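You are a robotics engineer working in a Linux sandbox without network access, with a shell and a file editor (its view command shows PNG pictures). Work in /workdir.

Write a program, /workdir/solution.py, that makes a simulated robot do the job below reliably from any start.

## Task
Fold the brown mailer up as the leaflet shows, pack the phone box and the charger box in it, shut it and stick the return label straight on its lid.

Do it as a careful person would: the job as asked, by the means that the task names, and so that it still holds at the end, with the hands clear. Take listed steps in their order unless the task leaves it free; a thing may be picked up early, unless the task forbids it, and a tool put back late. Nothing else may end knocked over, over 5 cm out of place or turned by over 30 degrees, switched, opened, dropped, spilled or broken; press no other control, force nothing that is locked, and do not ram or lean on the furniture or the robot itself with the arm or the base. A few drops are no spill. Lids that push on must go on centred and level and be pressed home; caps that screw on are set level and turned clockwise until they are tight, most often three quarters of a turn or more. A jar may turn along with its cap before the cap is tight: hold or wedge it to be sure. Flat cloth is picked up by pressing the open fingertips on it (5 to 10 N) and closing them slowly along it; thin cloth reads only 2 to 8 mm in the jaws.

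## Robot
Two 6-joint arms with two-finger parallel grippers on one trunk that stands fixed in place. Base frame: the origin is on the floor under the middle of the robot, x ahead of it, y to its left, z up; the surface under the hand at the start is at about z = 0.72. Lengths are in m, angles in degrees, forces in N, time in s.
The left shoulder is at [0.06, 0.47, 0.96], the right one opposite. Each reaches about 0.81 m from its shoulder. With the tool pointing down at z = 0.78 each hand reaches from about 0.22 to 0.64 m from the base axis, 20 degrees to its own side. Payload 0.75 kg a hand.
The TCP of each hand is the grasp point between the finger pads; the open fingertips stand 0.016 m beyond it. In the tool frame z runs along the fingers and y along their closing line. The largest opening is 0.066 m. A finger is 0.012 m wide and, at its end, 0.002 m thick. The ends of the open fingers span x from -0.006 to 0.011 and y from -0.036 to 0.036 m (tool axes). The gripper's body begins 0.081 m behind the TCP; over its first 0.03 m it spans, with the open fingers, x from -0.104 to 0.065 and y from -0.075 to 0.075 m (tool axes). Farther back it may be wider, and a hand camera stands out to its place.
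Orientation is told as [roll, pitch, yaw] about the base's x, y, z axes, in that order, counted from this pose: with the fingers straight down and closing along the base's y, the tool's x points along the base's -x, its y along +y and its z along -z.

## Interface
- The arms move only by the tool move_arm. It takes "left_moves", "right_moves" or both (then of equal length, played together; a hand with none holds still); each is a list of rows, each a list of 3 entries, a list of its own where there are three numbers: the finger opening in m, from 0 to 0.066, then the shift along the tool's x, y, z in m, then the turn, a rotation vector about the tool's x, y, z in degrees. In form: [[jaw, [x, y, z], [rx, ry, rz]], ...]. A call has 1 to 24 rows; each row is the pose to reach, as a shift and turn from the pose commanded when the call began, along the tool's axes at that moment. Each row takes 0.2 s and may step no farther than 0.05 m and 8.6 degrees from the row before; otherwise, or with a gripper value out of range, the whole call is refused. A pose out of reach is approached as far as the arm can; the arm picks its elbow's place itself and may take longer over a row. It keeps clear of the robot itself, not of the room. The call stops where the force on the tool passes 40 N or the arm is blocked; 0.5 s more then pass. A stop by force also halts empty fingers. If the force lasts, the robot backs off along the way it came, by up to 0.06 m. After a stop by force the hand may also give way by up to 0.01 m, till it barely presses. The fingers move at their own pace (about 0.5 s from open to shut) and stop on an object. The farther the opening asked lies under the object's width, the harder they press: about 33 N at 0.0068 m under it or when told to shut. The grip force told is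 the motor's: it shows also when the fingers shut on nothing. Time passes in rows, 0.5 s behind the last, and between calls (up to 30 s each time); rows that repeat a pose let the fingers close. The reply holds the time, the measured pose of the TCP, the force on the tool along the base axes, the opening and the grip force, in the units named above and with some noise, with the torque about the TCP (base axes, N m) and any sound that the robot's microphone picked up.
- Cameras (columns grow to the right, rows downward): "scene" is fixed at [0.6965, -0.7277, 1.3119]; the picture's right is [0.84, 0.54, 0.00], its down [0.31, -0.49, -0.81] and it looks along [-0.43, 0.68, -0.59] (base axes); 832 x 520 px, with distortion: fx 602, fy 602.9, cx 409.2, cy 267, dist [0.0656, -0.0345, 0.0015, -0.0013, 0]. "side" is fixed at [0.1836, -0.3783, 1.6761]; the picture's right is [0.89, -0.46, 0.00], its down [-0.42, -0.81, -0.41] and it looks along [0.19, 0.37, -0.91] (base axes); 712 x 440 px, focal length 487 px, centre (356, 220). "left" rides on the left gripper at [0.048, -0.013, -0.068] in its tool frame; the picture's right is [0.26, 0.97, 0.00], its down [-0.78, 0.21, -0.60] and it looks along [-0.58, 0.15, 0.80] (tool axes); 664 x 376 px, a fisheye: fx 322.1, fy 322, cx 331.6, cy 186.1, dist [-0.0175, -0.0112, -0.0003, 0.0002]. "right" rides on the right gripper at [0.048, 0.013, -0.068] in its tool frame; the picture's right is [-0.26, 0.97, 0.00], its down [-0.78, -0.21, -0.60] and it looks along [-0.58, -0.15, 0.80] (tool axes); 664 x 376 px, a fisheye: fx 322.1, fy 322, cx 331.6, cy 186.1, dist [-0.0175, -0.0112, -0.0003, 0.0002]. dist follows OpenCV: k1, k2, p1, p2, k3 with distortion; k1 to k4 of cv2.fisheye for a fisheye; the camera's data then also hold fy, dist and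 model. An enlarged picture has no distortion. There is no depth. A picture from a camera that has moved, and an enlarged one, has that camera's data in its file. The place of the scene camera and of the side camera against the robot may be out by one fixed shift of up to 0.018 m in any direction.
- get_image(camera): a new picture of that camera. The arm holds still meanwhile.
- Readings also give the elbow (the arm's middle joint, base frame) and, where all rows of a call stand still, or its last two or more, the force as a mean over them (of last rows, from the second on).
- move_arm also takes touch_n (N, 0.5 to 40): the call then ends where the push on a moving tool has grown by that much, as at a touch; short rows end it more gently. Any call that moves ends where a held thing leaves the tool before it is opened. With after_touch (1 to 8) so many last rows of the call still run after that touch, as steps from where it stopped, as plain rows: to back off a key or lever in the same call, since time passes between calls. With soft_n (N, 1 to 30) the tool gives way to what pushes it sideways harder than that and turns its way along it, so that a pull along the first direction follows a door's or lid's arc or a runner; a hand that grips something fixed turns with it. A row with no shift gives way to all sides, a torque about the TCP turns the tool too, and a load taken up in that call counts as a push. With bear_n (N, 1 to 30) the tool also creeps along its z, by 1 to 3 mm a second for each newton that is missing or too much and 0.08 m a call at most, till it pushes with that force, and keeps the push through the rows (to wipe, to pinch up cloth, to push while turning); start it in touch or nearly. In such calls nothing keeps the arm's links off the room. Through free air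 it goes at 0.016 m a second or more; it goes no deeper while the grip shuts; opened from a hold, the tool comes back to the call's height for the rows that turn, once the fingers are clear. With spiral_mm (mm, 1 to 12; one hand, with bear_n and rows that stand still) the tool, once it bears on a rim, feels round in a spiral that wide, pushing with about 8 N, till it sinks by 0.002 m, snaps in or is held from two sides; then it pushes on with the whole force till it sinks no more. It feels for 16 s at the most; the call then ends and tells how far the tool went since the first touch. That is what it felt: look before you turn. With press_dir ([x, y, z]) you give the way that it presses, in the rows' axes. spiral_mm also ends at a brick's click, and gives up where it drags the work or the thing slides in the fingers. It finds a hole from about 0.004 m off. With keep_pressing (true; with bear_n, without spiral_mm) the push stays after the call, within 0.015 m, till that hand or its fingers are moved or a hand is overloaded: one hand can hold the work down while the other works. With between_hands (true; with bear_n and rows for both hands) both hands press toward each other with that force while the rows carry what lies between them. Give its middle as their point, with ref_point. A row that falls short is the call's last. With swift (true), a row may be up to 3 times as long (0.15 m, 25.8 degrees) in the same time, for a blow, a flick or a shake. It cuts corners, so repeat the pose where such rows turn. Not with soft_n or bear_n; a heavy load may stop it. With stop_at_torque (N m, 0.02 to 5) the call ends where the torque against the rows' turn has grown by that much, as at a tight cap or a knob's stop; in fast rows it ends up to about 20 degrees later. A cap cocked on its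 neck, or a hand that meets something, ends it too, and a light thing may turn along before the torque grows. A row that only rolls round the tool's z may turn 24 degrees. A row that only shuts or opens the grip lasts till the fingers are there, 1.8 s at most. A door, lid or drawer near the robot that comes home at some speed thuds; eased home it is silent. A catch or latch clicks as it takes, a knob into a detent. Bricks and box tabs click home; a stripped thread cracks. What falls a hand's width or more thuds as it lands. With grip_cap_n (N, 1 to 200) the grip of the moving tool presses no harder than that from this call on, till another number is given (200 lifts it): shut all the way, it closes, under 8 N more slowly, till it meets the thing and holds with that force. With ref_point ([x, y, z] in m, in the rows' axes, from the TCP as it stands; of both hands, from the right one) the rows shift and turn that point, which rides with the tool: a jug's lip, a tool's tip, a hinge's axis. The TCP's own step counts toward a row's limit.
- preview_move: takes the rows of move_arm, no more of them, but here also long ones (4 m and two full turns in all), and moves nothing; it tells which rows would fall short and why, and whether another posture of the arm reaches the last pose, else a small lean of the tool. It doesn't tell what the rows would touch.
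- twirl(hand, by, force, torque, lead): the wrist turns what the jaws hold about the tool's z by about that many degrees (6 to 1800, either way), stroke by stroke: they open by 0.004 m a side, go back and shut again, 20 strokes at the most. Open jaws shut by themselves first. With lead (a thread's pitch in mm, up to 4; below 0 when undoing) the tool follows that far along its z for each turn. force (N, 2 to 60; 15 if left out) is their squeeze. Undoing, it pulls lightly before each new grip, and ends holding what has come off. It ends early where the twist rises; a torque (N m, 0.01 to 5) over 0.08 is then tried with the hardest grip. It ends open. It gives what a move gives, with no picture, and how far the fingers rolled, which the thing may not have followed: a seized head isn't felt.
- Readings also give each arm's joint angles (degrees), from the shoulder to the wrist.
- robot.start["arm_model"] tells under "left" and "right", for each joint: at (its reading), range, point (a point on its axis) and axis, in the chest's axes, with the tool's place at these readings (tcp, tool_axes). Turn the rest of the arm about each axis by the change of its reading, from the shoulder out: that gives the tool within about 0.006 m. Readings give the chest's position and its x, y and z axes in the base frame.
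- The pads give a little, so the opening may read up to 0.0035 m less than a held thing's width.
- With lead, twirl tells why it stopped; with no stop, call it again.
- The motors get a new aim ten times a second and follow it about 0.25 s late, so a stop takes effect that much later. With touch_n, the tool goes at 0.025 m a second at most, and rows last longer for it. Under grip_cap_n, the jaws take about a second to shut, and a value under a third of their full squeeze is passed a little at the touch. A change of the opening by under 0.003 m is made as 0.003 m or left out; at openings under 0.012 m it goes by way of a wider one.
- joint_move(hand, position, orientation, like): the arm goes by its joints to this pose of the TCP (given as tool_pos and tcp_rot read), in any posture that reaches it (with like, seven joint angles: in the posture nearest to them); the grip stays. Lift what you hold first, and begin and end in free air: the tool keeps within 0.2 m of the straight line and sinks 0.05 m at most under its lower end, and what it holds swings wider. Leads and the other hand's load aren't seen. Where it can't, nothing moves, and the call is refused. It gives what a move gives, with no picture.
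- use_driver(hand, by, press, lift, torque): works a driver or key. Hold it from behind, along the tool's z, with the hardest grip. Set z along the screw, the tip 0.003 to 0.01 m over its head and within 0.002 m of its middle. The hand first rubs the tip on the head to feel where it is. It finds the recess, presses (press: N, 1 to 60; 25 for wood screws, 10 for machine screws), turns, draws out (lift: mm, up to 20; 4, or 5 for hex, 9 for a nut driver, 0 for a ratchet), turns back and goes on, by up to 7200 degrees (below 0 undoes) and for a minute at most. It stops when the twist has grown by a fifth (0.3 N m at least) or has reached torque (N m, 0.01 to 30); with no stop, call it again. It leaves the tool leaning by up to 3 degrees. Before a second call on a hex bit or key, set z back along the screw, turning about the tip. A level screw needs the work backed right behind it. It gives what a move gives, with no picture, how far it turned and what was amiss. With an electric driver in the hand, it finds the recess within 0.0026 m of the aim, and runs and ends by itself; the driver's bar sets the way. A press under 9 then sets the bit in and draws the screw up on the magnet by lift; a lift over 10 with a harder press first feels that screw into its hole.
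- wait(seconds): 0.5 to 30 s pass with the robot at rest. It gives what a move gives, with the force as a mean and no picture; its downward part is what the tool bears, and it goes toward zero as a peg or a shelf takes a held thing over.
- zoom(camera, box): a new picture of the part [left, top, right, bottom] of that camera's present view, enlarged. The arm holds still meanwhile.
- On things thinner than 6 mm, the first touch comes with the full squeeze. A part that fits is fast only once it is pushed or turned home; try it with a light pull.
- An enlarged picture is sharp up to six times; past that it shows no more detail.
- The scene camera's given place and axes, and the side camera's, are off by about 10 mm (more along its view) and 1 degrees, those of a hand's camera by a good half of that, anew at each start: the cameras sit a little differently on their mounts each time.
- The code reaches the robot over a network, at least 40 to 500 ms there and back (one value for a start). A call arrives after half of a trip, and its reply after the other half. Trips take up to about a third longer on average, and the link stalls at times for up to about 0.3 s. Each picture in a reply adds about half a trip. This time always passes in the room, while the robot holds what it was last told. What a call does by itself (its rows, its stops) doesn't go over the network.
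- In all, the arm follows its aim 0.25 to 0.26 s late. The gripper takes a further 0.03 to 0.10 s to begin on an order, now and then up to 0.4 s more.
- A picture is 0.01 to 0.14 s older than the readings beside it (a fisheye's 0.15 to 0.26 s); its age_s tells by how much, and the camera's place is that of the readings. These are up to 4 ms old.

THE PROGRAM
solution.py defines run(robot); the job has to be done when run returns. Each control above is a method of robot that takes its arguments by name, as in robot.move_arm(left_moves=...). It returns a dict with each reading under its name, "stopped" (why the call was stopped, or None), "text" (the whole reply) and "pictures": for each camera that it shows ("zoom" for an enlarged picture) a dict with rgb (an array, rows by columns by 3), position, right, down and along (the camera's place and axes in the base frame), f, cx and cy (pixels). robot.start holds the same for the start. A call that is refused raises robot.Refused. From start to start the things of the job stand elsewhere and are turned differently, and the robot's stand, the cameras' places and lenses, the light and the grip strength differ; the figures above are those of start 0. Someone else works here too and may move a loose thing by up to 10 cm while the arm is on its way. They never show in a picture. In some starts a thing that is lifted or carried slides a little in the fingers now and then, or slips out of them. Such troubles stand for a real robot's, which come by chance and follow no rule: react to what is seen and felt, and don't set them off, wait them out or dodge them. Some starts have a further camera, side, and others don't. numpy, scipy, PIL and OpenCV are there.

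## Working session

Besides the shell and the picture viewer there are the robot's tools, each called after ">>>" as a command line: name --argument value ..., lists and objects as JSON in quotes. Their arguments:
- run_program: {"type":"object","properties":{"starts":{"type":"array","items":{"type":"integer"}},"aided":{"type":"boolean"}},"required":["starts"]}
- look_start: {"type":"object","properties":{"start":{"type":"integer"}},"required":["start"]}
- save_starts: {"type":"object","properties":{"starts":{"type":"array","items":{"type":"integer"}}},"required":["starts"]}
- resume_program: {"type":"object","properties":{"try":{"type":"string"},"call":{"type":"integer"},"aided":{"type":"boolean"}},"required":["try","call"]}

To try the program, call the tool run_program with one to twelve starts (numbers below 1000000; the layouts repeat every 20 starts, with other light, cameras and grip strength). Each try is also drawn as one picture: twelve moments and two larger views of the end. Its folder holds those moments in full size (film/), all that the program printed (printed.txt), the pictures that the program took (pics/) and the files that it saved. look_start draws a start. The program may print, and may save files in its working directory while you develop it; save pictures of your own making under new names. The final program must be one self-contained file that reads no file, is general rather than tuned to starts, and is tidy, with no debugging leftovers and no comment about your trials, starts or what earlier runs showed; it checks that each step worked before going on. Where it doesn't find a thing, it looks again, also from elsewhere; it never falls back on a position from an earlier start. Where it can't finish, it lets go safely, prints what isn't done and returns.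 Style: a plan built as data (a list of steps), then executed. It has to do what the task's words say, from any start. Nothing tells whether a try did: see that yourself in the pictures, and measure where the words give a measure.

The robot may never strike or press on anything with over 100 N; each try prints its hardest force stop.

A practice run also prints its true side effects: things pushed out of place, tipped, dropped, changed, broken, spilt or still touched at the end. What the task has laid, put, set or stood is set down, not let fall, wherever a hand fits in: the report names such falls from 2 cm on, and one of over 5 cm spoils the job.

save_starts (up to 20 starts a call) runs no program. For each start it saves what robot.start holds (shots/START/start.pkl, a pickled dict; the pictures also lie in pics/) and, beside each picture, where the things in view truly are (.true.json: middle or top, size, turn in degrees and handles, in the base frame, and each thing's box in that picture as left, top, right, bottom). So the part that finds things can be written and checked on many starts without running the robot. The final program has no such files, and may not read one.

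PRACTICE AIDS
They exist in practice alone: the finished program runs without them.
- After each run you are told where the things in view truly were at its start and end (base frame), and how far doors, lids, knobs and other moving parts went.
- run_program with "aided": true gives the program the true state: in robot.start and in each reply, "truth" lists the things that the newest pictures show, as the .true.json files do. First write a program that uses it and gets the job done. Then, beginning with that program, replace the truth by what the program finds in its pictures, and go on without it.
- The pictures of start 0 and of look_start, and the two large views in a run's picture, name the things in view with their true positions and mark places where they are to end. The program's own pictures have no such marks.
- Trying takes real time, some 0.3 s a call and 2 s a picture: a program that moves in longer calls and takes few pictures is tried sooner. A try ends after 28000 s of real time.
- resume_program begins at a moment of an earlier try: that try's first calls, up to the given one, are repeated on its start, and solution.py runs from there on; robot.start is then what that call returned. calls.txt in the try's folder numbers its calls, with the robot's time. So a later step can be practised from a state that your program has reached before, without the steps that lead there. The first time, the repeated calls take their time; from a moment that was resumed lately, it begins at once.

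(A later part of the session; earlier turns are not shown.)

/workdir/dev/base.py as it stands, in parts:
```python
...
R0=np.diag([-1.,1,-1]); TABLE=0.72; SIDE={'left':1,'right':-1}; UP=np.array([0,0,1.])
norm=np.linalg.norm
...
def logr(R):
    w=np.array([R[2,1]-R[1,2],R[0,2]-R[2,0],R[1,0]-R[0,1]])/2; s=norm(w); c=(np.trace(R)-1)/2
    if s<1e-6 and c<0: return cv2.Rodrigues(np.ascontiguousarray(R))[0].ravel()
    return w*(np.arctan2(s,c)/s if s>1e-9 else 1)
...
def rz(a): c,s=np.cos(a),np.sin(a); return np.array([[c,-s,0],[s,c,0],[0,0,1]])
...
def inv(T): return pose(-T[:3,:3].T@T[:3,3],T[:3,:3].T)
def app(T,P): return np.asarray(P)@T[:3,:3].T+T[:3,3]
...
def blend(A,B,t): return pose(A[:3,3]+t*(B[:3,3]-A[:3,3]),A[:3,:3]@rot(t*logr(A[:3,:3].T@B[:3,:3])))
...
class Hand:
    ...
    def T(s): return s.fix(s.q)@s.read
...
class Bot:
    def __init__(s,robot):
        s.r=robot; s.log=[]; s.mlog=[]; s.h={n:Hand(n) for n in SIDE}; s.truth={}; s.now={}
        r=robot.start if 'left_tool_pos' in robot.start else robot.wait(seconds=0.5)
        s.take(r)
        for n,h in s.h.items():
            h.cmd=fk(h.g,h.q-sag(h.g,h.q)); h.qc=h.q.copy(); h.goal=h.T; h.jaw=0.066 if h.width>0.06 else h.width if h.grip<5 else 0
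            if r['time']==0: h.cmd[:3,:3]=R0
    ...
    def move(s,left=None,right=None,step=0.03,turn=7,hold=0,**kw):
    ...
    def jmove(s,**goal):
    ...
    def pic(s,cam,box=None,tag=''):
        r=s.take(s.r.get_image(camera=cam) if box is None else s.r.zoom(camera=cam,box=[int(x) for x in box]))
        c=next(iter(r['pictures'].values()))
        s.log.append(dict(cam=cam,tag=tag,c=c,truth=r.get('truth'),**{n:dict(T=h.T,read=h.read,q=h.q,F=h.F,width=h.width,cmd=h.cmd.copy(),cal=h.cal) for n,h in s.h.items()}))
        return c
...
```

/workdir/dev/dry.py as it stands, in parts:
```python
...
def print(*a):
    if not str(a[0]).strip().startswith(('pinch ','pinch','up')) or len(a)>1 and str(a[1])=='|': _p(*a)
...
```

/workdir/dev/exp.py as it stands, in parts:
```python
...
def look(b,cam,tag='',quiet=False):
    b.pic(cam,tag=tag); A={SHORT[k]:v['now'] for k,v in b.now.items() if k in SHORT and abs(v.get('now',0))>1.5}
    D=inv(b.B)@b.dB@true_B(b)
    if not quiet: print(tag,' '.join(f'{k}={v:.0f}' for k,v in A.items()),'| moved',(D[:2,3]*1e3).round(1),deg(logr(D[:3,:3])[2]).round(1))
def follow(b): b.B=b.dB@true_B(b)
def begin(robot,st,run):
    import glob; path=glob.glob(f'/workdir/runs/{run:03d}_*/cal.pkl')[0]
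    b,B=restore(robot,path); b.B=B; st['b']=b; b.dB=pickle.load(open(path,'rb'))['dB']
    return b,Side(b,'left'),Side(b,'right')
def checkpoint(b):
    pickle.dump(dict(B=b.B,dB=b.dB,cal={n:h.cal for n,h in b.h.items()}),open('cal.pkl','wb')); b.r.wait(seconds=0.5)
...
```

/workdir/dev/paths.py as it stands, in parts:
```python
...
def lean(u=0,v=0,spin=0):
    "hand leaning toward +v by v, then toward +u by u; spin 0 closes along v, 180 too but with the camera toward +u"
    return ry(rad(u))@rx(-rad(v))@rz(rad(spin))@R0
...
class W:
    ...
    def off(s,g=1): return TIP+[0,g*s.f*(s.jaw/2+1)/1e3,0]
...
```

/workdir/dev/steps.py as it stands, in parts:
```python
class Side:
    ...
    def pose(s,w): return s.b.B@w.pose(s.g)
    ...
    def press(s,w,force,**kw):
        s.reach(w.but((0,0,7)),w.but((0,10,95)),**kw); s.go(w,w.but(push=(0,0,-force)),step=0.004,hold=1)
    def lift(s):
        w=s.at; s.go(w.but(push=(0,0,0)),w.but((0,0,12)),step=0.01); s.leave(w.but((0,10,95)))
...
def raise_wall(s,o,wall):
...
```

```bash
cd /workdir/dev; cat calib.py dry.py chk.py e5.py e6.py e7.py mk.sh util.py lay.py; cat ../poses.json | head -c 1500; cat ../runs/025_start16/calls.txt | tail -15
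```

```text
GRID=0.004; GX=np.arange(0.0,0.8,GRID); GY=np.arange(-0.6,0.6,GRID)
def overhead(c,T=None,z=TABLE,gx=GX,gy=GY):
    P=np.stack(np.broadcast_arrays(gx[:,None],gy[None,:],z),-1); u=project(c,P,T); H,W=c['rgb'].shape[:2]
    ok=(u[...,0]>2)&(u[...,0]<W-3)&(u[...,1]>2)&(u[...,1]<H-3)
    return sample(c['rgb'],u).astype(np.float32),ok
def find_blank(views):
    "rough pose of the flat blank from (camera, pose) pairs"
    E=0
    for c,T in views:
        im,ok=overhead(c,T); v=im.mean(2); ch=(im[...,0]-im[...,2])/(im[...,0]+im[...,2]+20)
        lit=ok&(v>0.55*np.percentile(v[ok],75)); E=E+np.where(ok&(ch>0.13)&(v>40),1.,np.where(lit&(ch<0.1),-1.,0))
    E=np.float32(np.clip(E,-1,1)); E=cv2.copyMakeBorder(E,80,80,80,80,cv2.BORDER_CONSTANT,value=0); best=(-1e9,)
    for a in range(-60,61,3):
        m=np.zeros((161,161),np.uint8)
        for p in PANELS.values(): cv2.fillPoly(m,[np.int32((np.array(p[3])/1e3@rz(rad(a))[:2,:2].T/GRID+80)[:,::-1].round())],1)
        t=np.float32(2.*m-cv2.dilate(m,np.ones((13,13),np.uint8))); sc=cv2.matchTemplate(E,t,cv2.TM_CCORR)/np.abs(t).sum()
        i,j=np.unravel_index(np.argmax(sc),sc.shape)
        if sc[i,j]>best[0]: best=(sc[i,j],GX[i],GY[j],a)
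    return pose([best[1],best[2],TABLE],rz(rad(best[3]))),best[0]
PRIOR=np.r_[[0.006]*3,[0.012]*3,[0.012,0.012,0.012,0.02,0.02,0.04],[0.002]*3,[0.0015]*3,[0.002]*3]
def true_cam(h,shot,cal=None):
    return h.fix(shot['q'],cal)@cam_pose(shot['c'])@twist((h.cal if cal is None else cal)[:6])
def calibrate(b,shots,B):
    "shots: dict(hand,q,c,rel = camera pose in the blank's frame)"
    def unpack(x): return pose(B[:3,3]+x[:3],rz(x[3])@B[:3,:3]),{'left':x[4:25],'right':x[25:46]}
    for s in shots: s['C']=cam_pose(s['c']); s['dep']=np.array([0,0,0.1])
    def res(x):
        Bx,cal=unpack(x); out=[]
        for s in shots:
            p=cal[s['hand']]; e=inv(Bx@s['rel'])@b.h[s['hand']].fix(s['q'],p)@s['C']@twist(p[:6])
            out.append(np.r_[app(e,s['dep'])-s['dep'],logr(e[:3,:3])*0.15]/0.0004)
        return np.r_[np.ravel(out),x[2]/0.003,x[4:25]/PRIOR,x[25:]/PRIOR]
    x=least_squares(res,np.r_[np.zeros(4),b.h['left'].cal,b.h['right'].cal],loss='soft_l1',f_scale=2.5,x_scale=np.r_[[0.003]*4,PRIOR,PRIOR],max_nfev=15).x
    B,cal=unpack(x)
    for n in cal: b.h[n].cal=cal[n]
    return B,np.abs(res(np.r_[np.zeros(4),x[4:]])[:6*len(shots)]).reshape(-1,6).max(1)*0.4
SURVEY=[((0.29,0.05,0.90),0,0,0),((0.33,0.10,0.85),-20,-12,-40),((0.40,0.13,0.84),-70,15,-70),((0.33,0.17,0.84),-90,0,0),((0.33,0.08,0.81),-90,25,25),((0.32,0.06,0.83),-50,30,150),((0.30,0.06,0.82),-30,25,20)]
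def survey(b):
    B,sc=find_blank([(c,None) for c in b.r.start['pictures'].values()]); shots=[]
    park={n:pose([0.33,0.32*g+B[1,3]*0.5,1.0],R0) for n,g in SIDE.items()}
    b.move(**park,step=0.045)
    for n,g in SIDE.items():
        h=b.h[n]
        for p,az,tilt,roll in SURVEY:
            T=at_tip([p[0],p[1]*g+B[1,3]*(0.5 if B[1,3]*g<0 else 1),p[2]],aim(az*g,tilt,roll*g))
            if ik(g,T,h.q)[1]>0: print('skip'); continue
            b.move(**{n:T},hold=2,step=0.045,turn=8); s=dict(hand=n,q=h.q,c=b.pic(n,tag='cal'))
            C,k,r=fit_flat(s['c'],B,true_cam(h,s))
            if k>80 and r<0.5: s['rel']=inv(B)@C; shots.append(s)
            else: print('bad shot',n,k,r)
        b.move(**{n:park[n]},step=0.045,turn=8)
    B,r=calibrate(b,shots,B); print('blank',B[:3,3],deg(logr(B[:3,:3])[2]).round(2),'resid',r.round(1))
    for h in b.h.values(): h.goal=h.fix(h.qc)@fk(h.g,h.qc)
    return B
"dry run of the steps with a perfect robot; reports what the hands would touch"
import sys
for f in('base','model','paths','steps'): exec(open(f+'.py').read())
src=open('chk.py').read(); exec(src[src.index('def slab'):src.index('def tool_T')])
def look(*a,**k): pass
def follow(b): pass
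def stack():
    f=sys._getframe(1)
    while f: yield f.f_code.co_name,f.f_lineno; f=f.f_back
class Dry:
    def __init__(s,X=0.338,Y=0.05,yaw=0):
        s.B=pose([X,Y,TABLE],rz(rad(yaw))); s.ang={}; s.h={n:Hand(n) for n in SIDE}; s.way=None; s.seen={}; s.t=0
        for n,h in s.h.items(): h.goal=pose([0.33,0.32*h.g+0.02,1.0],R0); h.qc=h.q=best_q0(h,h.goal); h.jaw=h.width=0.066; h.grip=0; h.read=h.goal
    jmove=Bot.jmove
    class r: wait=lambda seconds:0
    def settle(s,*a,**k): pass
    def swing(s,n,T,flip): h=s.h[n]; h.qc=h.q=best_q(h,T,flip); h.goal=h.read=T; s.note('swing q',1e9)
    def note(s,k,d):
        if d>=6: return
        st=[f'{f}:{l}' for f,l in stack() if f not in('note','move','check','go','<module>','jmove')]
        k=('/'.join(st[::-1]),k); s.seen[k]=min(d,s.seen.get(k,1e9))
    def move(s,left=None,right=None,step=0.03,turn=7,hold=0,**kw):
        for n,w in(('left',left),('right',right)):
            if w is None: continue
            h=s.h[n]; ang=dict(s.ang)
            for i,x in enumerate(w if isinstance(w,list) else[w]):
                x=(x if isinstance(x,tuple) else(x,))+(None,); T=h.goal if x[0] is None else x[0]; j=h.jaw if x[1] is None else x[1]; a1=dict(ang)
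                if s.way: a1.update({k.replace('L',s.way[0].tag):a for k,a in s.way[1][i].ang.items()}); j=s.way[1][i].jaw/1e3
                s.t+=0.2*np.ceil(max(norm(T[:3,3]-h.goal[:3,3])/step,deg(norm(logr(T[:3,:3].T@h.goal[:3,:3])))/turn,1))
                k=int(max(norm(T[:3,3]-h.goal[:3,3])/0.015,deg(norm(logr(T[:3,:3].T@h.goal[:3,:3])))/8))+1
                for t in np.arange(1,k+1)/k: s.check(h,blend(h.goal,T,t),h.jaw+t*(j-h.jaw),{m:ang.get(m,0)+t*(a1[m]-ang.get(m,0)) for m in a1})
                h.goal=h.read=T; h.jaw=h.width=j; ang=a1
        s.t+=0.8+0.2*hold
    def check(s,h,T,jaw,ang):
        free=any(f in('reach','leave','jmove') for f,l in stack())
        q,bad=ik(h.g,T,h.qc)
        if bad>0 or abs(q[4])<0.15: s.note(f'{h.name[0]} RANGE {deg(q).round(-1).astype(int)}',0)
        h.qc=h.q=q; F=frames(s.B,ang); o=s.h['left' if h.g<0 else 'right']; allp=[]
        for n,P in parts(jaw*1e3).items():
            P=P[::2]; Wd=app(T,P/1e3); allp.append(Wd[::4]); fin=n[0]=='f'
            if not fin: s.note(f'{h.name[0]} {n}/table',(Wd[:,2].min()-TABLE)*1e3-12)
            s.note(f'{h.name[0]} {n}/PLATFORM',np.hypot(np.maximum(Wd[:,0]-0.178,0),np.maximum(Wd[:,2]-0.855,0)).min()*1e3)
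            if fin and not free: continue
            for k in PANELS:
                L=app(inv(F[k]),Wd)*1e3; L=L[abs(L[:,2])<8]
                if len(L) and not(fin and abs(F[k][2,2])>0.99): s.note(f'{h.name[0]} {n}/{k}',poly_dist(L,PANELS[k][3]).min()+3*fin)
        from scipy.spatial import cKDTree
        d=cKDTree(np.vstack([app(o.goal,P[::6]/1e3) for P in parts(o.jaw*1e3).values()])).query(np.vstack(allp))[0].min()*1e3
        s.note(f'{h.name[0]} HANDS(-15)',d-15)
    def report(s):
        by={}
        for (w,k),d in s.seen.items(): by.setdefault(w,[]).append(f'{k} {d:.0f}')
        for w,v in by.items(): print(w,'|',', '.join(v))
        s.seen={}; print('-- t',round(s.t))
def best_q0(h,T): h.qc=h.q=np.array([0.9,0.5,1.5,0,1.,0]); return best_q(h,T)
_p=print
def print(*a):
    if not str(a[0]).strip().startswith(('pinch ','pinch','up')) or len(a)>1 and str(a[1])=='|': _p(*a)
b=Dry(); L,R=Side(b,'left'),Side(b,'right')
exec(sys.argv[1]); b.report()
"offline clearance check of strokes given in left-side box coordinates"
exec(open('base.py').read()); exec(open('model.py').read()); exec(open('steps.py').read()); exec(open('paths.py').read())
def slab(lo,hi,n=5.):
    "points on the frustum between rectangles (x0,x1,y0,y1,d)"
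    lo,hi=np.array(lo,float),np.array(hi,float); out=[]
    for t in np.linspace(0,1,int(abs(hi[4]-lo[4])/n)+2):
        x0,x1,y0,y1,d=lo+t*(hi-lo); X,Y=np.meshgrid(np.linspace(x0,x1,int((x1-x0)/n)+2),np.linspace(y0,y1,int(abs(y1-y0)/n)+2))
        k=np.ones(X.shape,bool)
        if 0<t<1: k[1:-1,1:-1]=False
        out.append(np.c_[X[k],Y[k],np.full(k.sum(),16-d)])
    return np.vstack(out)
FING=np.vstack([slab((-2.5,7.5,0,2,0),(-9,14,1.5,11.5,25),1.5),slab((-9,14,1.5,11.5,25),(-22,25,4.5,31,75),3),slab((-22,25,4.5,31,75),(-22,25,6,41,97),4)])
BODY={'rail':slab((-20,20,-62,62,95),(-20,20,-62,62,115),4),'motor':slab((-32,32,-32,32,115),(-32,32,-32,32,240)),'d405':slab((-110,-60,-22,22,110),(-110,-25,-22,22,155),4),'eye':slab((35,65,-30,5,82),(25,65,-30,5,115),4)}
def parts(jaw): return dict(BODY,**{'f+':FING+[0,jaw/2,0],'f-':(FING+[0,jaw/2,0])*[1,-1,1]})
def poly_dist(P,poly):
    a=np.array(poly,float); b=np.roll(a,-1,0); d=b-a; w=P[:,None,:2]-a; t=np.clip((w*d).sum(2)/(d*d).sum(1),0,1); e=norm(w-t[...,None]*d,axis=2).min(1)
    c=((a[:,1]>P[:,None,1])!=(b[:,1]>P[:,None,1]))&(P[:,None,0]<a[:,0]+w[...,1]*d[:,0]/np.where(d[:,1]==0,1e-9,d[:,1]))
    ins=c.sum(1)%2==1; z=np.abs(P[:,2])-1.4
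    return np.where(ins,np.where(z<1,-np.minimum(e,9)*(z<0.6)+z*(z>=0.6),z),np.hypot(e,np.maximum(z,0)))
def tool_T(p,R,jaw,f): return at_tip(np.array(p)/1e3,R,TIP+[0,f*(jaw/2+1)/1e3,0])
def check(way,X=0.335,Y=0.0,lim=6,skip=(),other=None,q=None):
    B=pose([X,Y,TABLE])
    for p,R,jaw,f,ang in way:
        T=tool_T(p,R,jaw,f); F=frames(np.eye(4),ang); msg=[]
        if q is None:
            q=ik(1,B@T,np.array([0.9,0.5,1.5,0,1.,0]))[0]
            if q[4]<0: q[3:]=[q[3]-np.pi*np.sign(q[3]),-q[4],q[5]-np.pi*np.sign(q[5])]
        q,bad=ik(1,B@T,q); pl=1e9
        for n,P in parts(jaw).items():
            W=app(T,P/1e3)
            if W[:,2].min()*1e3<lim and n[0]!='f' or W[:,2].min()<-0.0005: msg.append(f'{n}/table {W[:,2].min()*1e3:.0f}')
            pl=min(pl,np.hypot(np.maximum(W[:,0]+X-0.178,0),np.maximum(W[:,2]-0.135,0)).min()*1e3)
            for k in PANELS:
                if (n,k) in skip: continue
                L=app(inv(F[k]),W)*1e3; L=L[abs(L[:,2])<lim+2]
                if len(L):
                    d=poly_dist(L,PANELS[k][3]).min()
                    if d<lim: msg.append(f'{n}/{k} {d:.0f}')
        if pl<8: msg.append(f'PLATFORM {pl:.0f}')
        print(np.round(p).astype(int),'q',deg(q[1:]).round().astype(int),'BAD' if bad>0 else '',' '.join(f'{k}={v:.0f}' for k,v in ang.items() if k in check.show),'|',', '.join(msg))
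check.show=('back','front')
def trial(s,p,R,f,span,a0,force,cap,names,d):
    b=s.b
    def rep(t): b.pic(s.n,tag=t); print(t,s.h.width,s.h.grip,s.tip(f)[[0,2]],s.tip(-f)[[0,2]],[b.truth[n]['now'] for n in names])
    s.press(p,R(a0),66,f,force=force); p=np.add(p,d)
    s.h.jaw=(span-6)/1e3; s.go(s.pose(p,R(a0),span,f),hold=3,grip_cap_n=cap); rep('shut')
    for a in(1,4,7,10,14,20,28,36):
        s.h.jaw=s.h.width-0.005
        s.go(s.pose(p,R(a),span,f),turn=1.5); rep(str(a))
        if s.h.grip<1.5: break
    ok=s.h.grip>1.5
    if not ok: s.rise(30,0.066); look(b,s.n); follow(b)
    return ok
@guard
def run(robot,st):
    b,L,R=begin(robot,st,25)
    if trial(L,(-51,45,3),lambda a:lean(a,0,-90),1,62.5,-2.8,14,9,['front wall'],(1.5,0,0)): return
    if trial(L,(-46,0,3),lambda a:lean(a,15,-90),1,58,-2.8,14,9,['front wall'],(1.5,0,0)): return
@guard
def run(robot,st):
    b=Bot(robot); st['b']=b; b.B=survey(b); L,R=Side(b,'left'),Side(b,'right')
    x,y,a=json.load(open('/workdir/poses.json'))['16']; b.dB=b.B@inv(pose([x,y,TABLE],rz(a)))
    drag(L,pose([0.37,0.04,b.B[2,3]])); look(b,'left','dragged'); follow(b); print(b.B[:3,3])
    b.move(left=pose([0.33,0.3,1.0],R0))
    pickle.dump(dict(B=b.B,dB=b.dB,cal={n:h.cal for n,h in b.h.items()}),open('cal.pkl','wb')); robot.wait(seconds=0.5)
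@guard
def run(robot,st):
    b,L,R=begin(robot,st,30); follow_now(b)
    L.rise(80); b.swing('left',pose([0.33,0.22,0.92],R0),False)
    pinch(L,-85,146.5,30); look(b,'left','pinched'); follow(b)
    R.press((0,15,2.8),lean2(25,0,-90),60,0,force=12)
    Rg=lean2(55)
    L.reach((-84,152,4),Rg,66,1,up=50)
    L.go([L.at((-84,145,2.5),Rg,66,1),L.at((-84,116,4),Rg,66,1)],step=0.008,hold=1); look(b,'left',f'under {L.tip(1)}')
    way=ear_way('front',FRONT_KEYS)
    L.go(L.at(*way[0][:4]),step=0.005); L.h.jaw=0; L.go(L.h.goal,hold=4,grip_cap_n=200); look(b,'left',f'grip {L.tip(1)} {L.h.width} {L.h.grip}')
    R.rise(20); b.jmove(right=pose([0.30,-0.25,0.95],R0))
    for w in way[1:]+way[-2:3:-1]:
        L.go(L.pose(*w[:4]),step=0.008,turn=5,hold=1); look(b,'left',f'{np.round(w[0])} {L.tip(1)} {L.h.width}')
        if w[4]['front'] in(70,152): b.pic('scene',[150,100,650,420])
    L.go((L.h.goal,0.04),hold=2)
    L.go(L.h.goal@pose([0,0,-0.05]),hold=2); look(b,'left','out'); b.pic('scene',[150,100,650,420])
    checkpoint(b)
#!/bin/bash
cd /workdir/dev; cat "$@" > ../solution.py; python3 -m py_compile ../solution.py
import glob,pickle,cv2,numpy as np,sys
def rundir(k=None):
    ds=sorted(glob.glob('/workdir/runs/*'))
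    return ds[-1] if k is None else [d for d in ds if int(d.split('/')[-1].split('_')[0])==k][0]
def load(k=None): return pickle.load(open(glob.glob(rundir(k)+'/**/log.pkl',recursive=True)[0],'rb'))
def sheet(ims,cols,w,name='t',gamma=0.75,labels=None):
    h=int(w*max(i.shape[0]/i.shape[1] for i in ims)); out=np.zeros((h*((len(ims)+cols-1)//cols),w*cols,3),np.uint8)
    for i,im in enumerate(ims):
        im=cv2.resize(im,(w,int(w*im.shape[0]/im.shape[1])),interpolation=cv2.INTER_AREA); im=np.ascontiguousarray((255*(im/255.)**gamma).astype(np.uint8)[...,::-1])
        cv2.putText(im,str(labels[i] if labels else i),(4,18),0,0.55,(0,255,255),2)
        out[i//cols*h:i//cols*h+im.shape[0],i%cols*w:i%cols*w+w]=im[:h]
    cv2.imwrite(f'/workdir/pics/{name}.png',out)
if __name__=='__main__':
    L=load(int(sys.argv[1]) if int(sys.argv[1])>0 else None); sel=eval(sys.argv[4]) if len(sys.argv)>4 else range(len(L))
    sel=[i for i in sel if i<len(L)]
    sheet([L[i]['c']['rgb'] for i in sel],int(sys.argv[2]),int(sys.argv[3]),labels=[f"{i} {L[i]['tag']}" for i in sel]); print(len(L))
exec(open('base.py').read()); exec(open('model.py').read()); exec(open('calib.py').read())
import json,glob
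def layout(s):
    d={}
    for f in glob.glob(f'/workdir/shots/{s}/pics/*.true.json'):
        for t in json.load(open(f))['things']: d[t['name']]=t
    x,y,a=json.load(open('/workdir/poses.json'))[str(s)]
    d['B']=pose([x,y,TABLE],rz(a))
    l=d['return label']
    if 'label feeder' not in d:
        a=rad(l['yaw']+90); d['label feeder']=dict(centre=np.array(l['centre'])+[0.043*np.cos(a),0.043*np.sin(a),-0.038],size=[0.12,0.118,0.075],yaw=l['yaw'])
    return d
def rect(t): return app(pose(t['centre'],rz(rad(t['yaw']))),np.array([[1,1,0],[1,-1,0],[-1,-1,0],[-1,1,0]])*np.array(t['size'])/2)
if __name__=='__main__':
    out=[]
    for s in range(20):
        d=layout(s); st=pickle.load(open(f'/workdir/shots/{s}/start.pkl','rb')); c=st['pictures'].get('side',st['pictures']['scene'])
        g=0.0025; gx=np.arange(0.8,0.05,-g); gy=np.arange(0.5,-0.5,-g)
        im,ok=overhead(c,gx=gx,gy=gy); im=np.ascontiguousarray(np.uint8(im*ok[...,None])[...,::-1])
        px=lambda P:np.int32(np.c_[(0.5-P[:,1])/g,(0.8-P[:,0])/g])
        for p in PANELS.values(): cv2.polylines(im,[px(app(d['B'],np.c_[np.array(p[3])/1e3,np.zeros(len(p[3]))]))],True,(0,120,255),1)
        for n,col in(('phone box',(255,0,0)),('charger box',(255,0,0)),('return label',(0,255,0)),('label feeder',(0,0,255))): cv2.polylines(im,[px(rect(d[n]))],True,col,1)
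        cv2.polylines(im,[px(np.array([[0.165,-.5],[0.165,.5]]))],False,(0,255,255),1)
        cv2.putText(im,str(s),(4,20),0,0.7,(0,255,255),2); out.append(im)
    cv2.imwrite('/workdir/pics/t.png',np.vstack([np.hstack(out[i:i+5]) for i in range(0,20,5)]))
{"0": [0.232, -0.017, 0.06393931741473513], "1": [0.282, -0.057, 0.4323091003224073], "2": [0.263, -0.011, -0.27915463077947766], "3": [0.291, 0.025, 0.40134816361170755], "4": [0.294, 0.004, 0.09967882151011187], "5": [0.275, 0.039, -0.519087171617344], "6": [0.268, 0.11, 0.24224038408036108], "7": [0.357, 0.071, -0.2865421947793496], "8": [0.291, 0.025, 0.13980856314310985], "9": [0.342, -0.013, -0.39376835077639205], "10": [0.289, 0.064, -0.46540951147081233], "11": [0.331, 0.017, 0.32005183566483963], "12": [0.328, -0.021, -0.40787983814348827], "13": [0.252, 0.106, -0.09667752262640006], "14": [0.276, 0.034, 0.45998014929372744], "15": [0.336, 0.006, -0.0656248673058124], "16": [0.332, 0.109, 0.2553804435062772], "17": [0.313, -0.054, 0.5344020385958315], "18": [0.306, -0.139, 0.03131137813998186], "19": [0.336, -0.048, 0.0653485515919714]}28 49.1 s get_image
29 54.4 s move_arm
30 54.7 s get_image
31 57.4 s move_arm
32 63.4 s move_arm
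33 65.2 s move_arm
34 66.5 s move_arm
35 68.5 s move_arm
36 72.7 s move_arm
37 74.0 s move_arm
38 75.2 s move_arm
39 77.1 s move_arm
40 77.4 s get_image
41 81.2 s move_arm
42 82.5 s wait
```

View /workdir/pics/leaf.png

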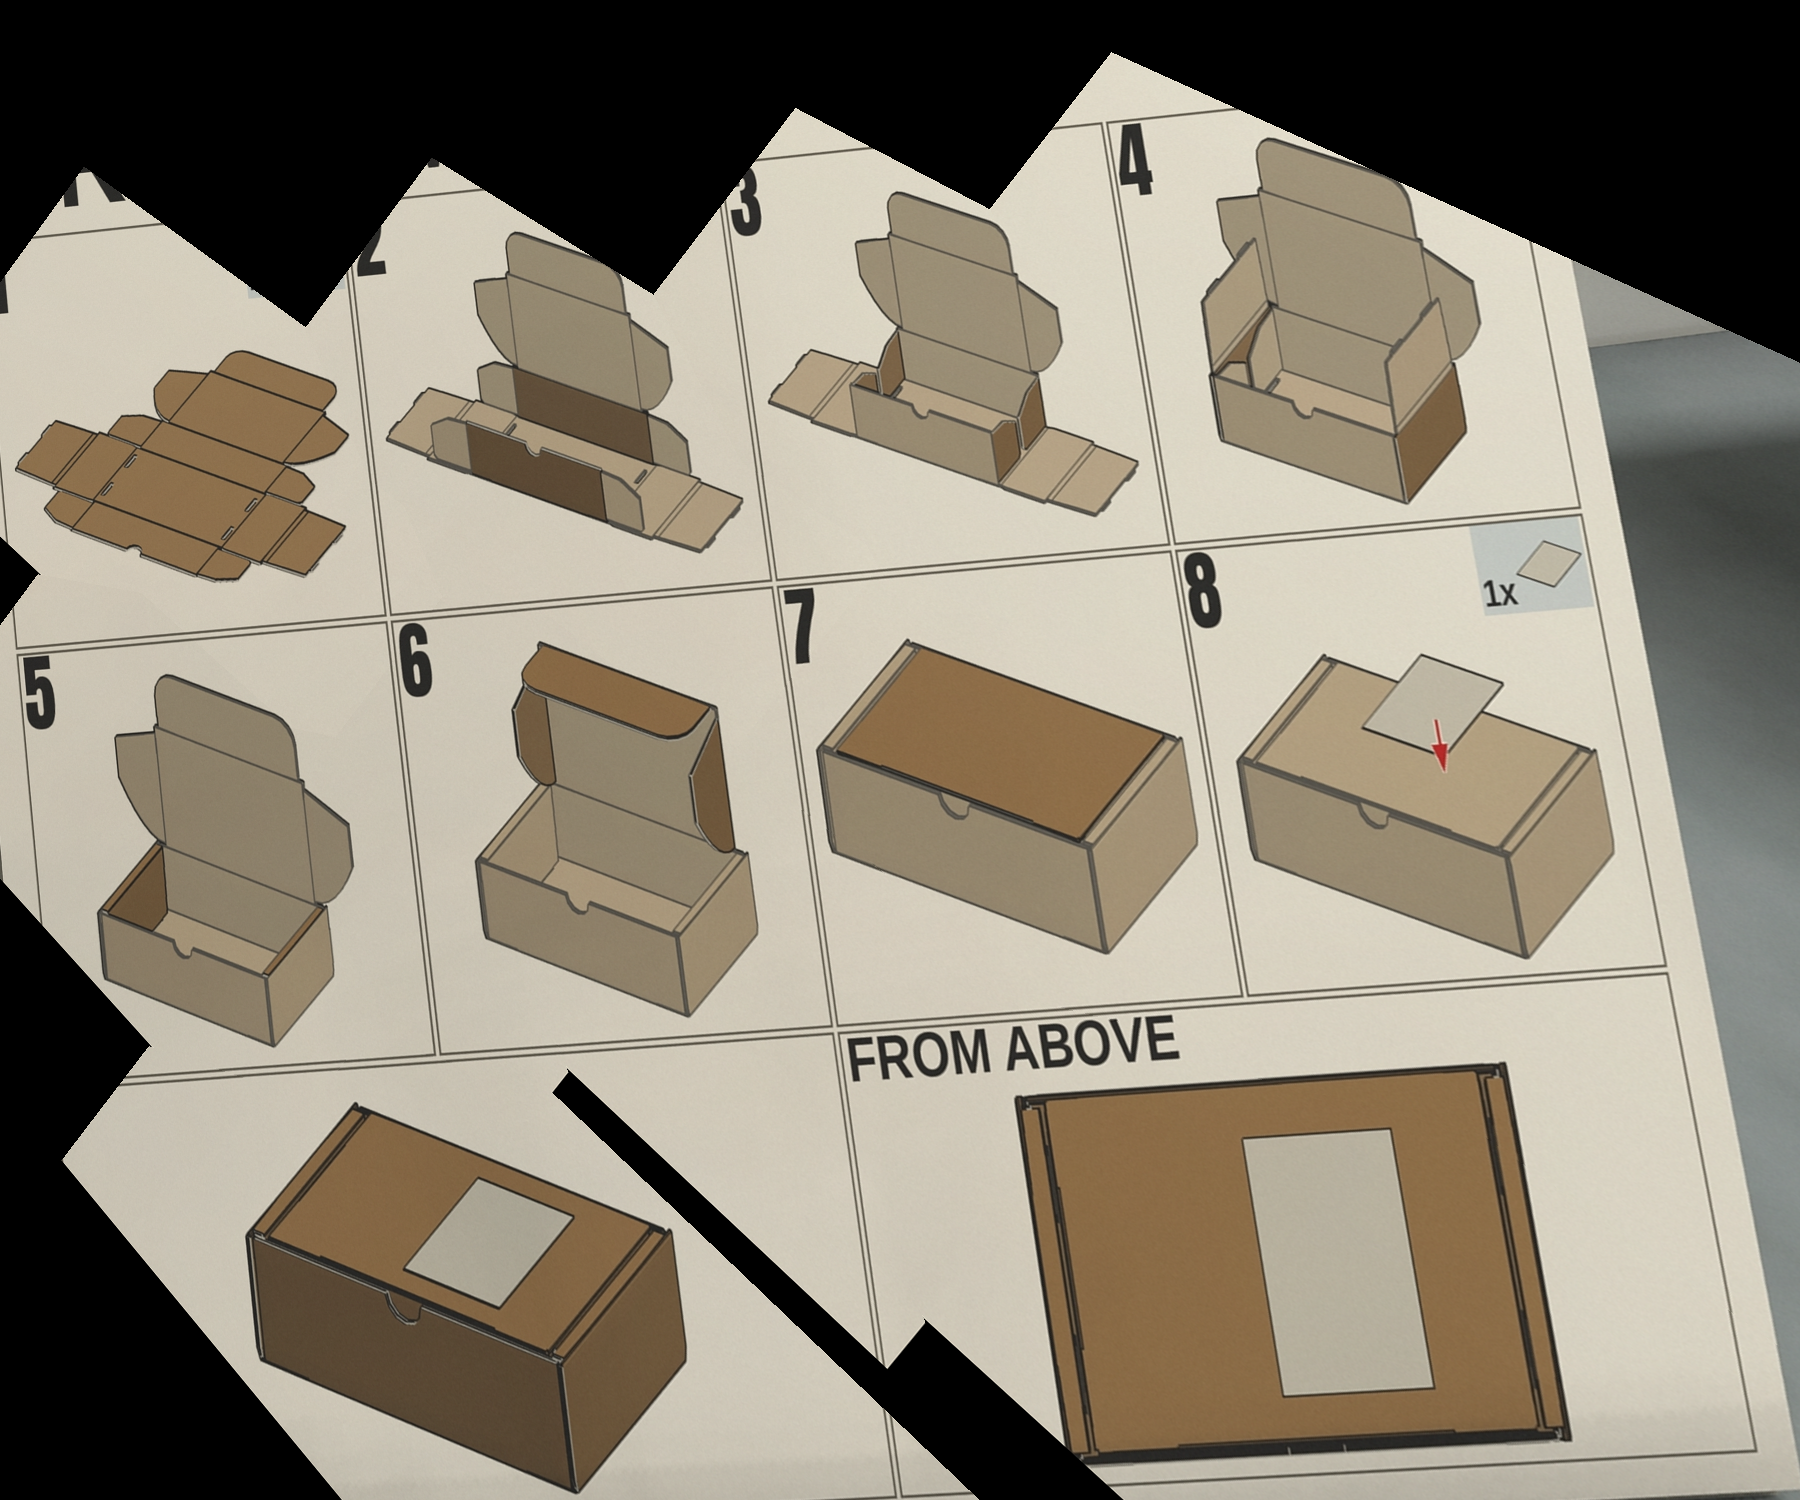

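View /workdir/start0/pics/000_scene.png

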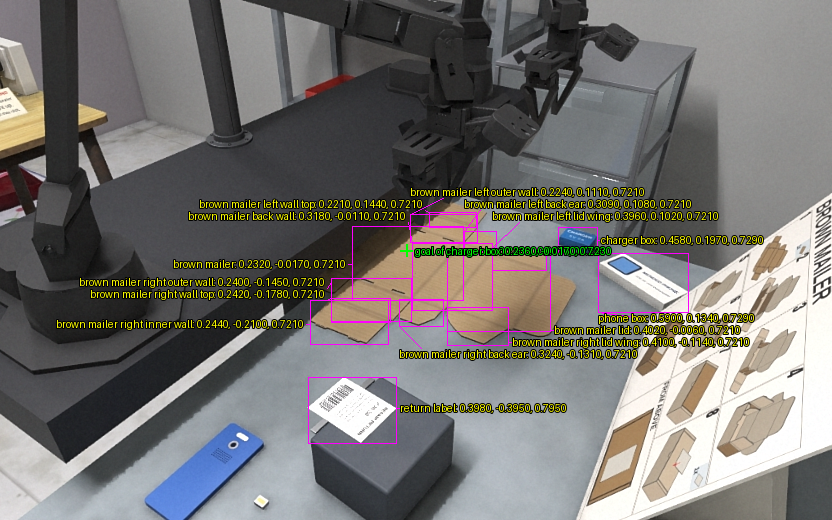

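```bash
cd /workdir/dev; python3 - <<'E'
s=open('base.py').read()
s=s.replace("s.truth={}; s.now={}","s.truth={}; s.now={}; s.ang={}; s.way=None")
open('base.py','w').write(s)
s=open('steps.py').read()
s+='''def flat(T,z): return pose([T[0,3],T[1,3],z],rz(np.arctan2(T[1,0]-T[0,1],T[0,0]+T[1,1])))
def drag(s,goal,w=None):
    b=s.b; w=w or W((30,0,2.8),lean(0,15)@rz(-np.pi/2),64); s.press(w,7); B0=b.B; T0=s.h.T; cmd=B0; tip=w.off(s.g)
    for k in range(3):
        cmd=flat(goal@inv(b.B)@cmd,B0[2,3]) if k==0 else flat(blend(np.eye(4),goal@inv(b.B),0.9)@cmd,B0[2,3])
        b.move(**{s.n:cmd@w.pose(s.g)},step=0.008,turn=3,hold=1)
        D=s.h.T@inv(T0); p=app(T0,tip); Rz=flat(D,0)[:3,:3]; b.B=flat(pose(app(D,p)-Rz@p,Rz)@B0,B0[2,3]); e=inv(goal)@b.B
        print('drag',(e[:2,3]*1e3).round(1),deg(logr(e[:3,:3])[2]).round(1))
        if norm(e[:2,3])<0.003 and abs(logr(e[:3,:3])[2])<0.03: break
    s.lift()
'''
open('steps.py','w').write(s)
E
cat > e8.py <<'E'
@guard
def run(robot,st):
    b,L,R=begin(robot,st,25)
    drag(L,pose([0.338,0.05,b.B[2,3]])); look(b,'left','dragged'); follow(b); print(b.B[:3,3],deg(logr(b.B[:3,:3])))
    b.jmove(left=pose([0.33,0.3,1.0],R0))
    checkpoint(b)
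    raise_wall(L,R,'front'); b.pic('scene',[150,100,650,420])
    raise_wall(L,R,'back'); b.pic('scene',[150,100,650,420])
    checkpoint(b)
E
./mk.sh base.py model.py calib.py exp.py paths.py steps.py e8.py
```

```text
(no output)
```

>>> resume_program --try "025_start16" --call 42 --aided true

```text
start 16: the program ran to its end; ended at 256 s after 83 calls; force stops 0; side effects: none; picture: runs/032_start16/film.png
truly, at the start (base frame, m): brown mailer middle [0.332, 0.109, 0.721], turned -75.0 degrees; phone box middle [0.606, 0.345, 0.729], turned 110.0 degrees; brown mailer inside top [0.336, 0.11, 0.723], turned -75.0 degrees; charger box middle [0.371, 0.387, 0.729], turned 49.0 degrees; return label middle [0.522, -0.174, 0.795], turned -90.0 degrees; brown mailer right outer wall middle [0.364, -0.015, 0.721], turned to -0.0 degrees (shut 90.0, open 0.0); brown mailer right wall top middle [0.373, -0.046, 0.721], turned to 0.0 degrees (shut 90.0, open 0.0); brown mailer right inner wall middle [0.381, -0.078, 0.721], turned to 0.0 degrees (shut 90.0, open 0.0); brown mailer right front ear middle [0.28, -0.028, 0.721], turned to -0.0 degrees (shut 90.0, open 0.0); brown mailer right back ear middle [0.444, 0.015, 0.721], turned to 0.0 degrees (shut 90.0, open 0.0); brown mailer front wall middle [0.249, 0.088, 0.721], turned to 0.0 degrees (shut 90.0, open 0.0); brown mailer left inner wall middle [0.283, 0.296, 0.721], turned to 0.0 degrees (shut 90.0, open 0.0); brown mailer back wall middle [0.415, 0.131, 0.721], turned to -0.0 degrees (shut 90.0, open 0.0); brown mailer left wall top middle [0.291, 0.265, 0.721], turned to 0.0 degrees (shut 90.0, open 0.0); brown mailer left outer wall middle [0.3, 0.233, 0.721], turned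 to -0.0 degrees (shut 90.0, open 0.0); brown mailer left back ear middle [0.384, 0.247, 0.721], turned to 0.0 degrees (shut 90.0, open 0.0)
truly, at the end (base frame, m): brown mailer middle [0.363, 0.045, 0.721], turned -80.0 degrees; phone box middle [0.606, 0.345, 0.729], turned 110.0 degrees; brown mailer inside top [0.367, 0.046, 0.723], turned -80.0 degrees; charger box middle [0.371, 0.387, 0.729], turned 49.0 degrees; return label middle [0.522, -0.174, 0.795], turned -90.0 degrees; brown mailer right lid wing middle [0.468, -0.047, 0.832], turned to 0.9 degrees (shut 90.0, open 0.0); brown mailer left front ear middle [0.282, 0.152, 0.749], turned to 2.9 degrees (shut 90.0, open 0.0); brown mailer left inner wall middle [0.33, 0.235, 0.723], turned to 0.5 degrees (shut 90.0, open 0.0); brown mailer right inner wall middle [0.397, -0.145, 0.722], turned to -0.1 degrees (shut 90.0, open 0.0); brown mailer left lid wing middle [0.43, 0.167, 0.832], turned to 1.3 degrees (shut 90.0, open 0.0); brown mailer right wall top middle [0.391, -0.114, 0.722], turned to 0.0 degrees (shut 90.0, open 0.0); brown mailer right front ear middle [0.321, -0.084, 0.749], turned to -2.4 degrees (shut 90.0, open 0.0); brown mailer left wall top middle [0.335, 0.203, 0.722], turned to 1.1 degrees (shut 90.0, open 0.0); brown mailer right back ear middle [0.449, -0.062, 0.748], turned to -3.0 degrees (shut 90.0, open 0.0); brown mailer right outer wall middle [0.386, -0.081, 0.722], turned to 0.1 degrees (shut 90.0, open 0.0); brown mailer left outer wall middle [0.341, 0.171, 0.722], turned to 0.6 degrees (shut 90.0, open 0.0)
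truly, parts that move: brown mailer right outer wall turns from 90 (shut) to 0 (open) degrees: -0 at the start, -0.1 to 0.6 on the way, 0.1 at the end; brown mailer right wall top turns from 90 (shut) to 0 (open) degrees: 0 at the start, -0.1 to 0 on the way, 0 at the end; brown mailer right inner wall turns from 90 (shut) to 0 (open) degrees: 0 at the start, -0.1 to 0 on the way, -0.1 at the end; brown mailer right front ear turns from 90 (shut) to 0 (open) degrees: -0 at the start, -13.3 to -0 on the way, -2.4 at the end; brown mailer right back ear turns from 90 (shut) to 0 (open) degrees: 0 at the start, -3 to 1 on the way, -3 at the end; brown mailer front wall turns from 90 (shut) to 0 (open) degrees: 0 at the start, 0 to 143.3 on the way, 77.5 at the end; brown mailer left inner wall turns from 90 (shut) to 0 (open) degrees: 0 at the start, 0 to 0.5 on the way, 0.5 at the end; brown mailer back wall turns from 90 (shut) to 0 (open) degrees: -0 at the start, -0.3 to 143.3 on the way, 74.3 at the end
drag [8.4 7.4] 0.6
drag [0.  2.9] 0.1
dragged  | moved [ 9.6 -3.6] 5.0
[0.3476 0.0493 0.7211] [0.     0.     5.1211]
pinch 0.0578 3.2 [-86.1  86.6   3.8] [-85.4 146.4   1.6]
  up 0.0554 4.5
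pinched front_earL=13 | moved [ 2.1 -2.3] 0.8
grip [-83.3 109.2  16.2] 0.0019 front_earL=43 | moved [ 0.1 -0.8] 0.3
mid [-62.7 117.   25.8] 0.0021 front_earL=22 front=67 | moved [-1.2  0.2] 1.3
top [-37.3 116.   25.3] 0.0038 front_earL=-16 front=143 front_earR=-13 | moved [ 9.4 -1.6] 0.7
front front_earR=-2 front_earL=3 | moved [13.6  2. ] 6.4
pinch 0.0598 5.6 [85.8 86.3  3.7] [ 86.7 148.1   1.4]
  up 0.0561 4.5
pinched front_earR=-2 front_earL=3 back_earL=14 front=78 | moved [ 1.  -4.3] 1.2
swing 218.8 [  14.   21.  127. -113.  -68.  143.] [  15.   22.  127. -114.  -68.  143.] None
grip [ 83.4 111.2  15.9] 0.0019 back_earL=43 front=78 front_earR=-2 | moved [0.3 0. ] 0.0
top [ 42.6 110.1  28. ] 0.0038 back_earL=-19 front_earL=3 back=143 front_earR=-2 | moved [ 2.3 -3.1] -0.2
back front_earL=3 front_earR=-2 back_earR=-3 | moved [-1.3  1.2] -3.1
```

```bash
cd /workdir/dev; python3 util.py 32 4 480; cat ../runs/032_start16/calls.txt | awk 'NR>42' | tr '\n' ';' | cut -c1-2500
```

```text
12
43 87.0 s move_arm;44 90.4 s move_arm;45 91.6 s move_arm;46 92.8 s move_arm;47 94.7 s move_arm;48 96.8 s move_arm;49 98.2 s move_arm;50 99.9 s move_arm;51 102.7 s move_arm;52 103.0 s get_image;53 107.3 s move_arm;54 108.6 s wait;55 111.1 s move_arm;56 113.7 s move_arm;57 114.9 s move_arm;58 116.2 s move_arm;59 118.2 s move_arm;60 119.9 s move_arm;61 122.3 s move_arm;62 124.5 s move_arm;63 125.9 s move_arm;64 127.9 s move_arm;65 128.2 s get_image;66 134.6 s move_arm;67 137.8 s move_arm;68 139.1 s move_arm;69 140.3 s move_arm;70 141.5 s move_arm;71 143.6 s move_arm;72 149.4 s move_arm;73 150.5 s move_arm;74 152.9 s move_arm;75 154.2 s move_arm;76 155.4 s move_arm;77 156.6 s move_arm;78 158.7 s move_arm;79 160.3 s move_arm;80 162.1 s move_arm;81 162.4 s get_image;82 166.7 s move_arm;83 167.0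 s get_image;84 169.1 s move_arm;85 171.7 s move_arm;86 177.4 s move_arm;87 177.7 s get_image;88 181.3 s move_arm;89 182.7 s move_arm;90 184.6 s move_arm;91 184.9 s get_image;92 185.4 s zoom;93 191.3 s move_arm;94 194.3 s move_arm;95 195.6 s move_arm;96 197.6 s move_arm;97 199.2 s move_arm;98 201.7 s move_arm;99 203.8 s move_arm;100 205.2 s move_arm;101 207.7 s move_arm;102 208.0 s get_image;103 209.6 s move_arm;104 212.8 s move_arm;105 214.8 s move_arm;106 218.8 s joint_move;107 221.9 s move_arm;108 223.1 s move_arm;109 224.4 s move_arm;110 225.6 s move_arm;111 227.7 s move_arm;112 229.5 s move_arm;113 231.3 s move_arm;114 231.6 s get_image;115 233.6 s move_arm;116 236.3 s move_arm;117 241.9 s move_arm;118 245.9 s move_arm;119 246.3 s get_image;120 249.9 s move_arm;121 251.3 s move_arm;122 253.6 s move_arm;123 253.9 s get_image;124 254.4 s zoom;125 255.9 s wait;
```

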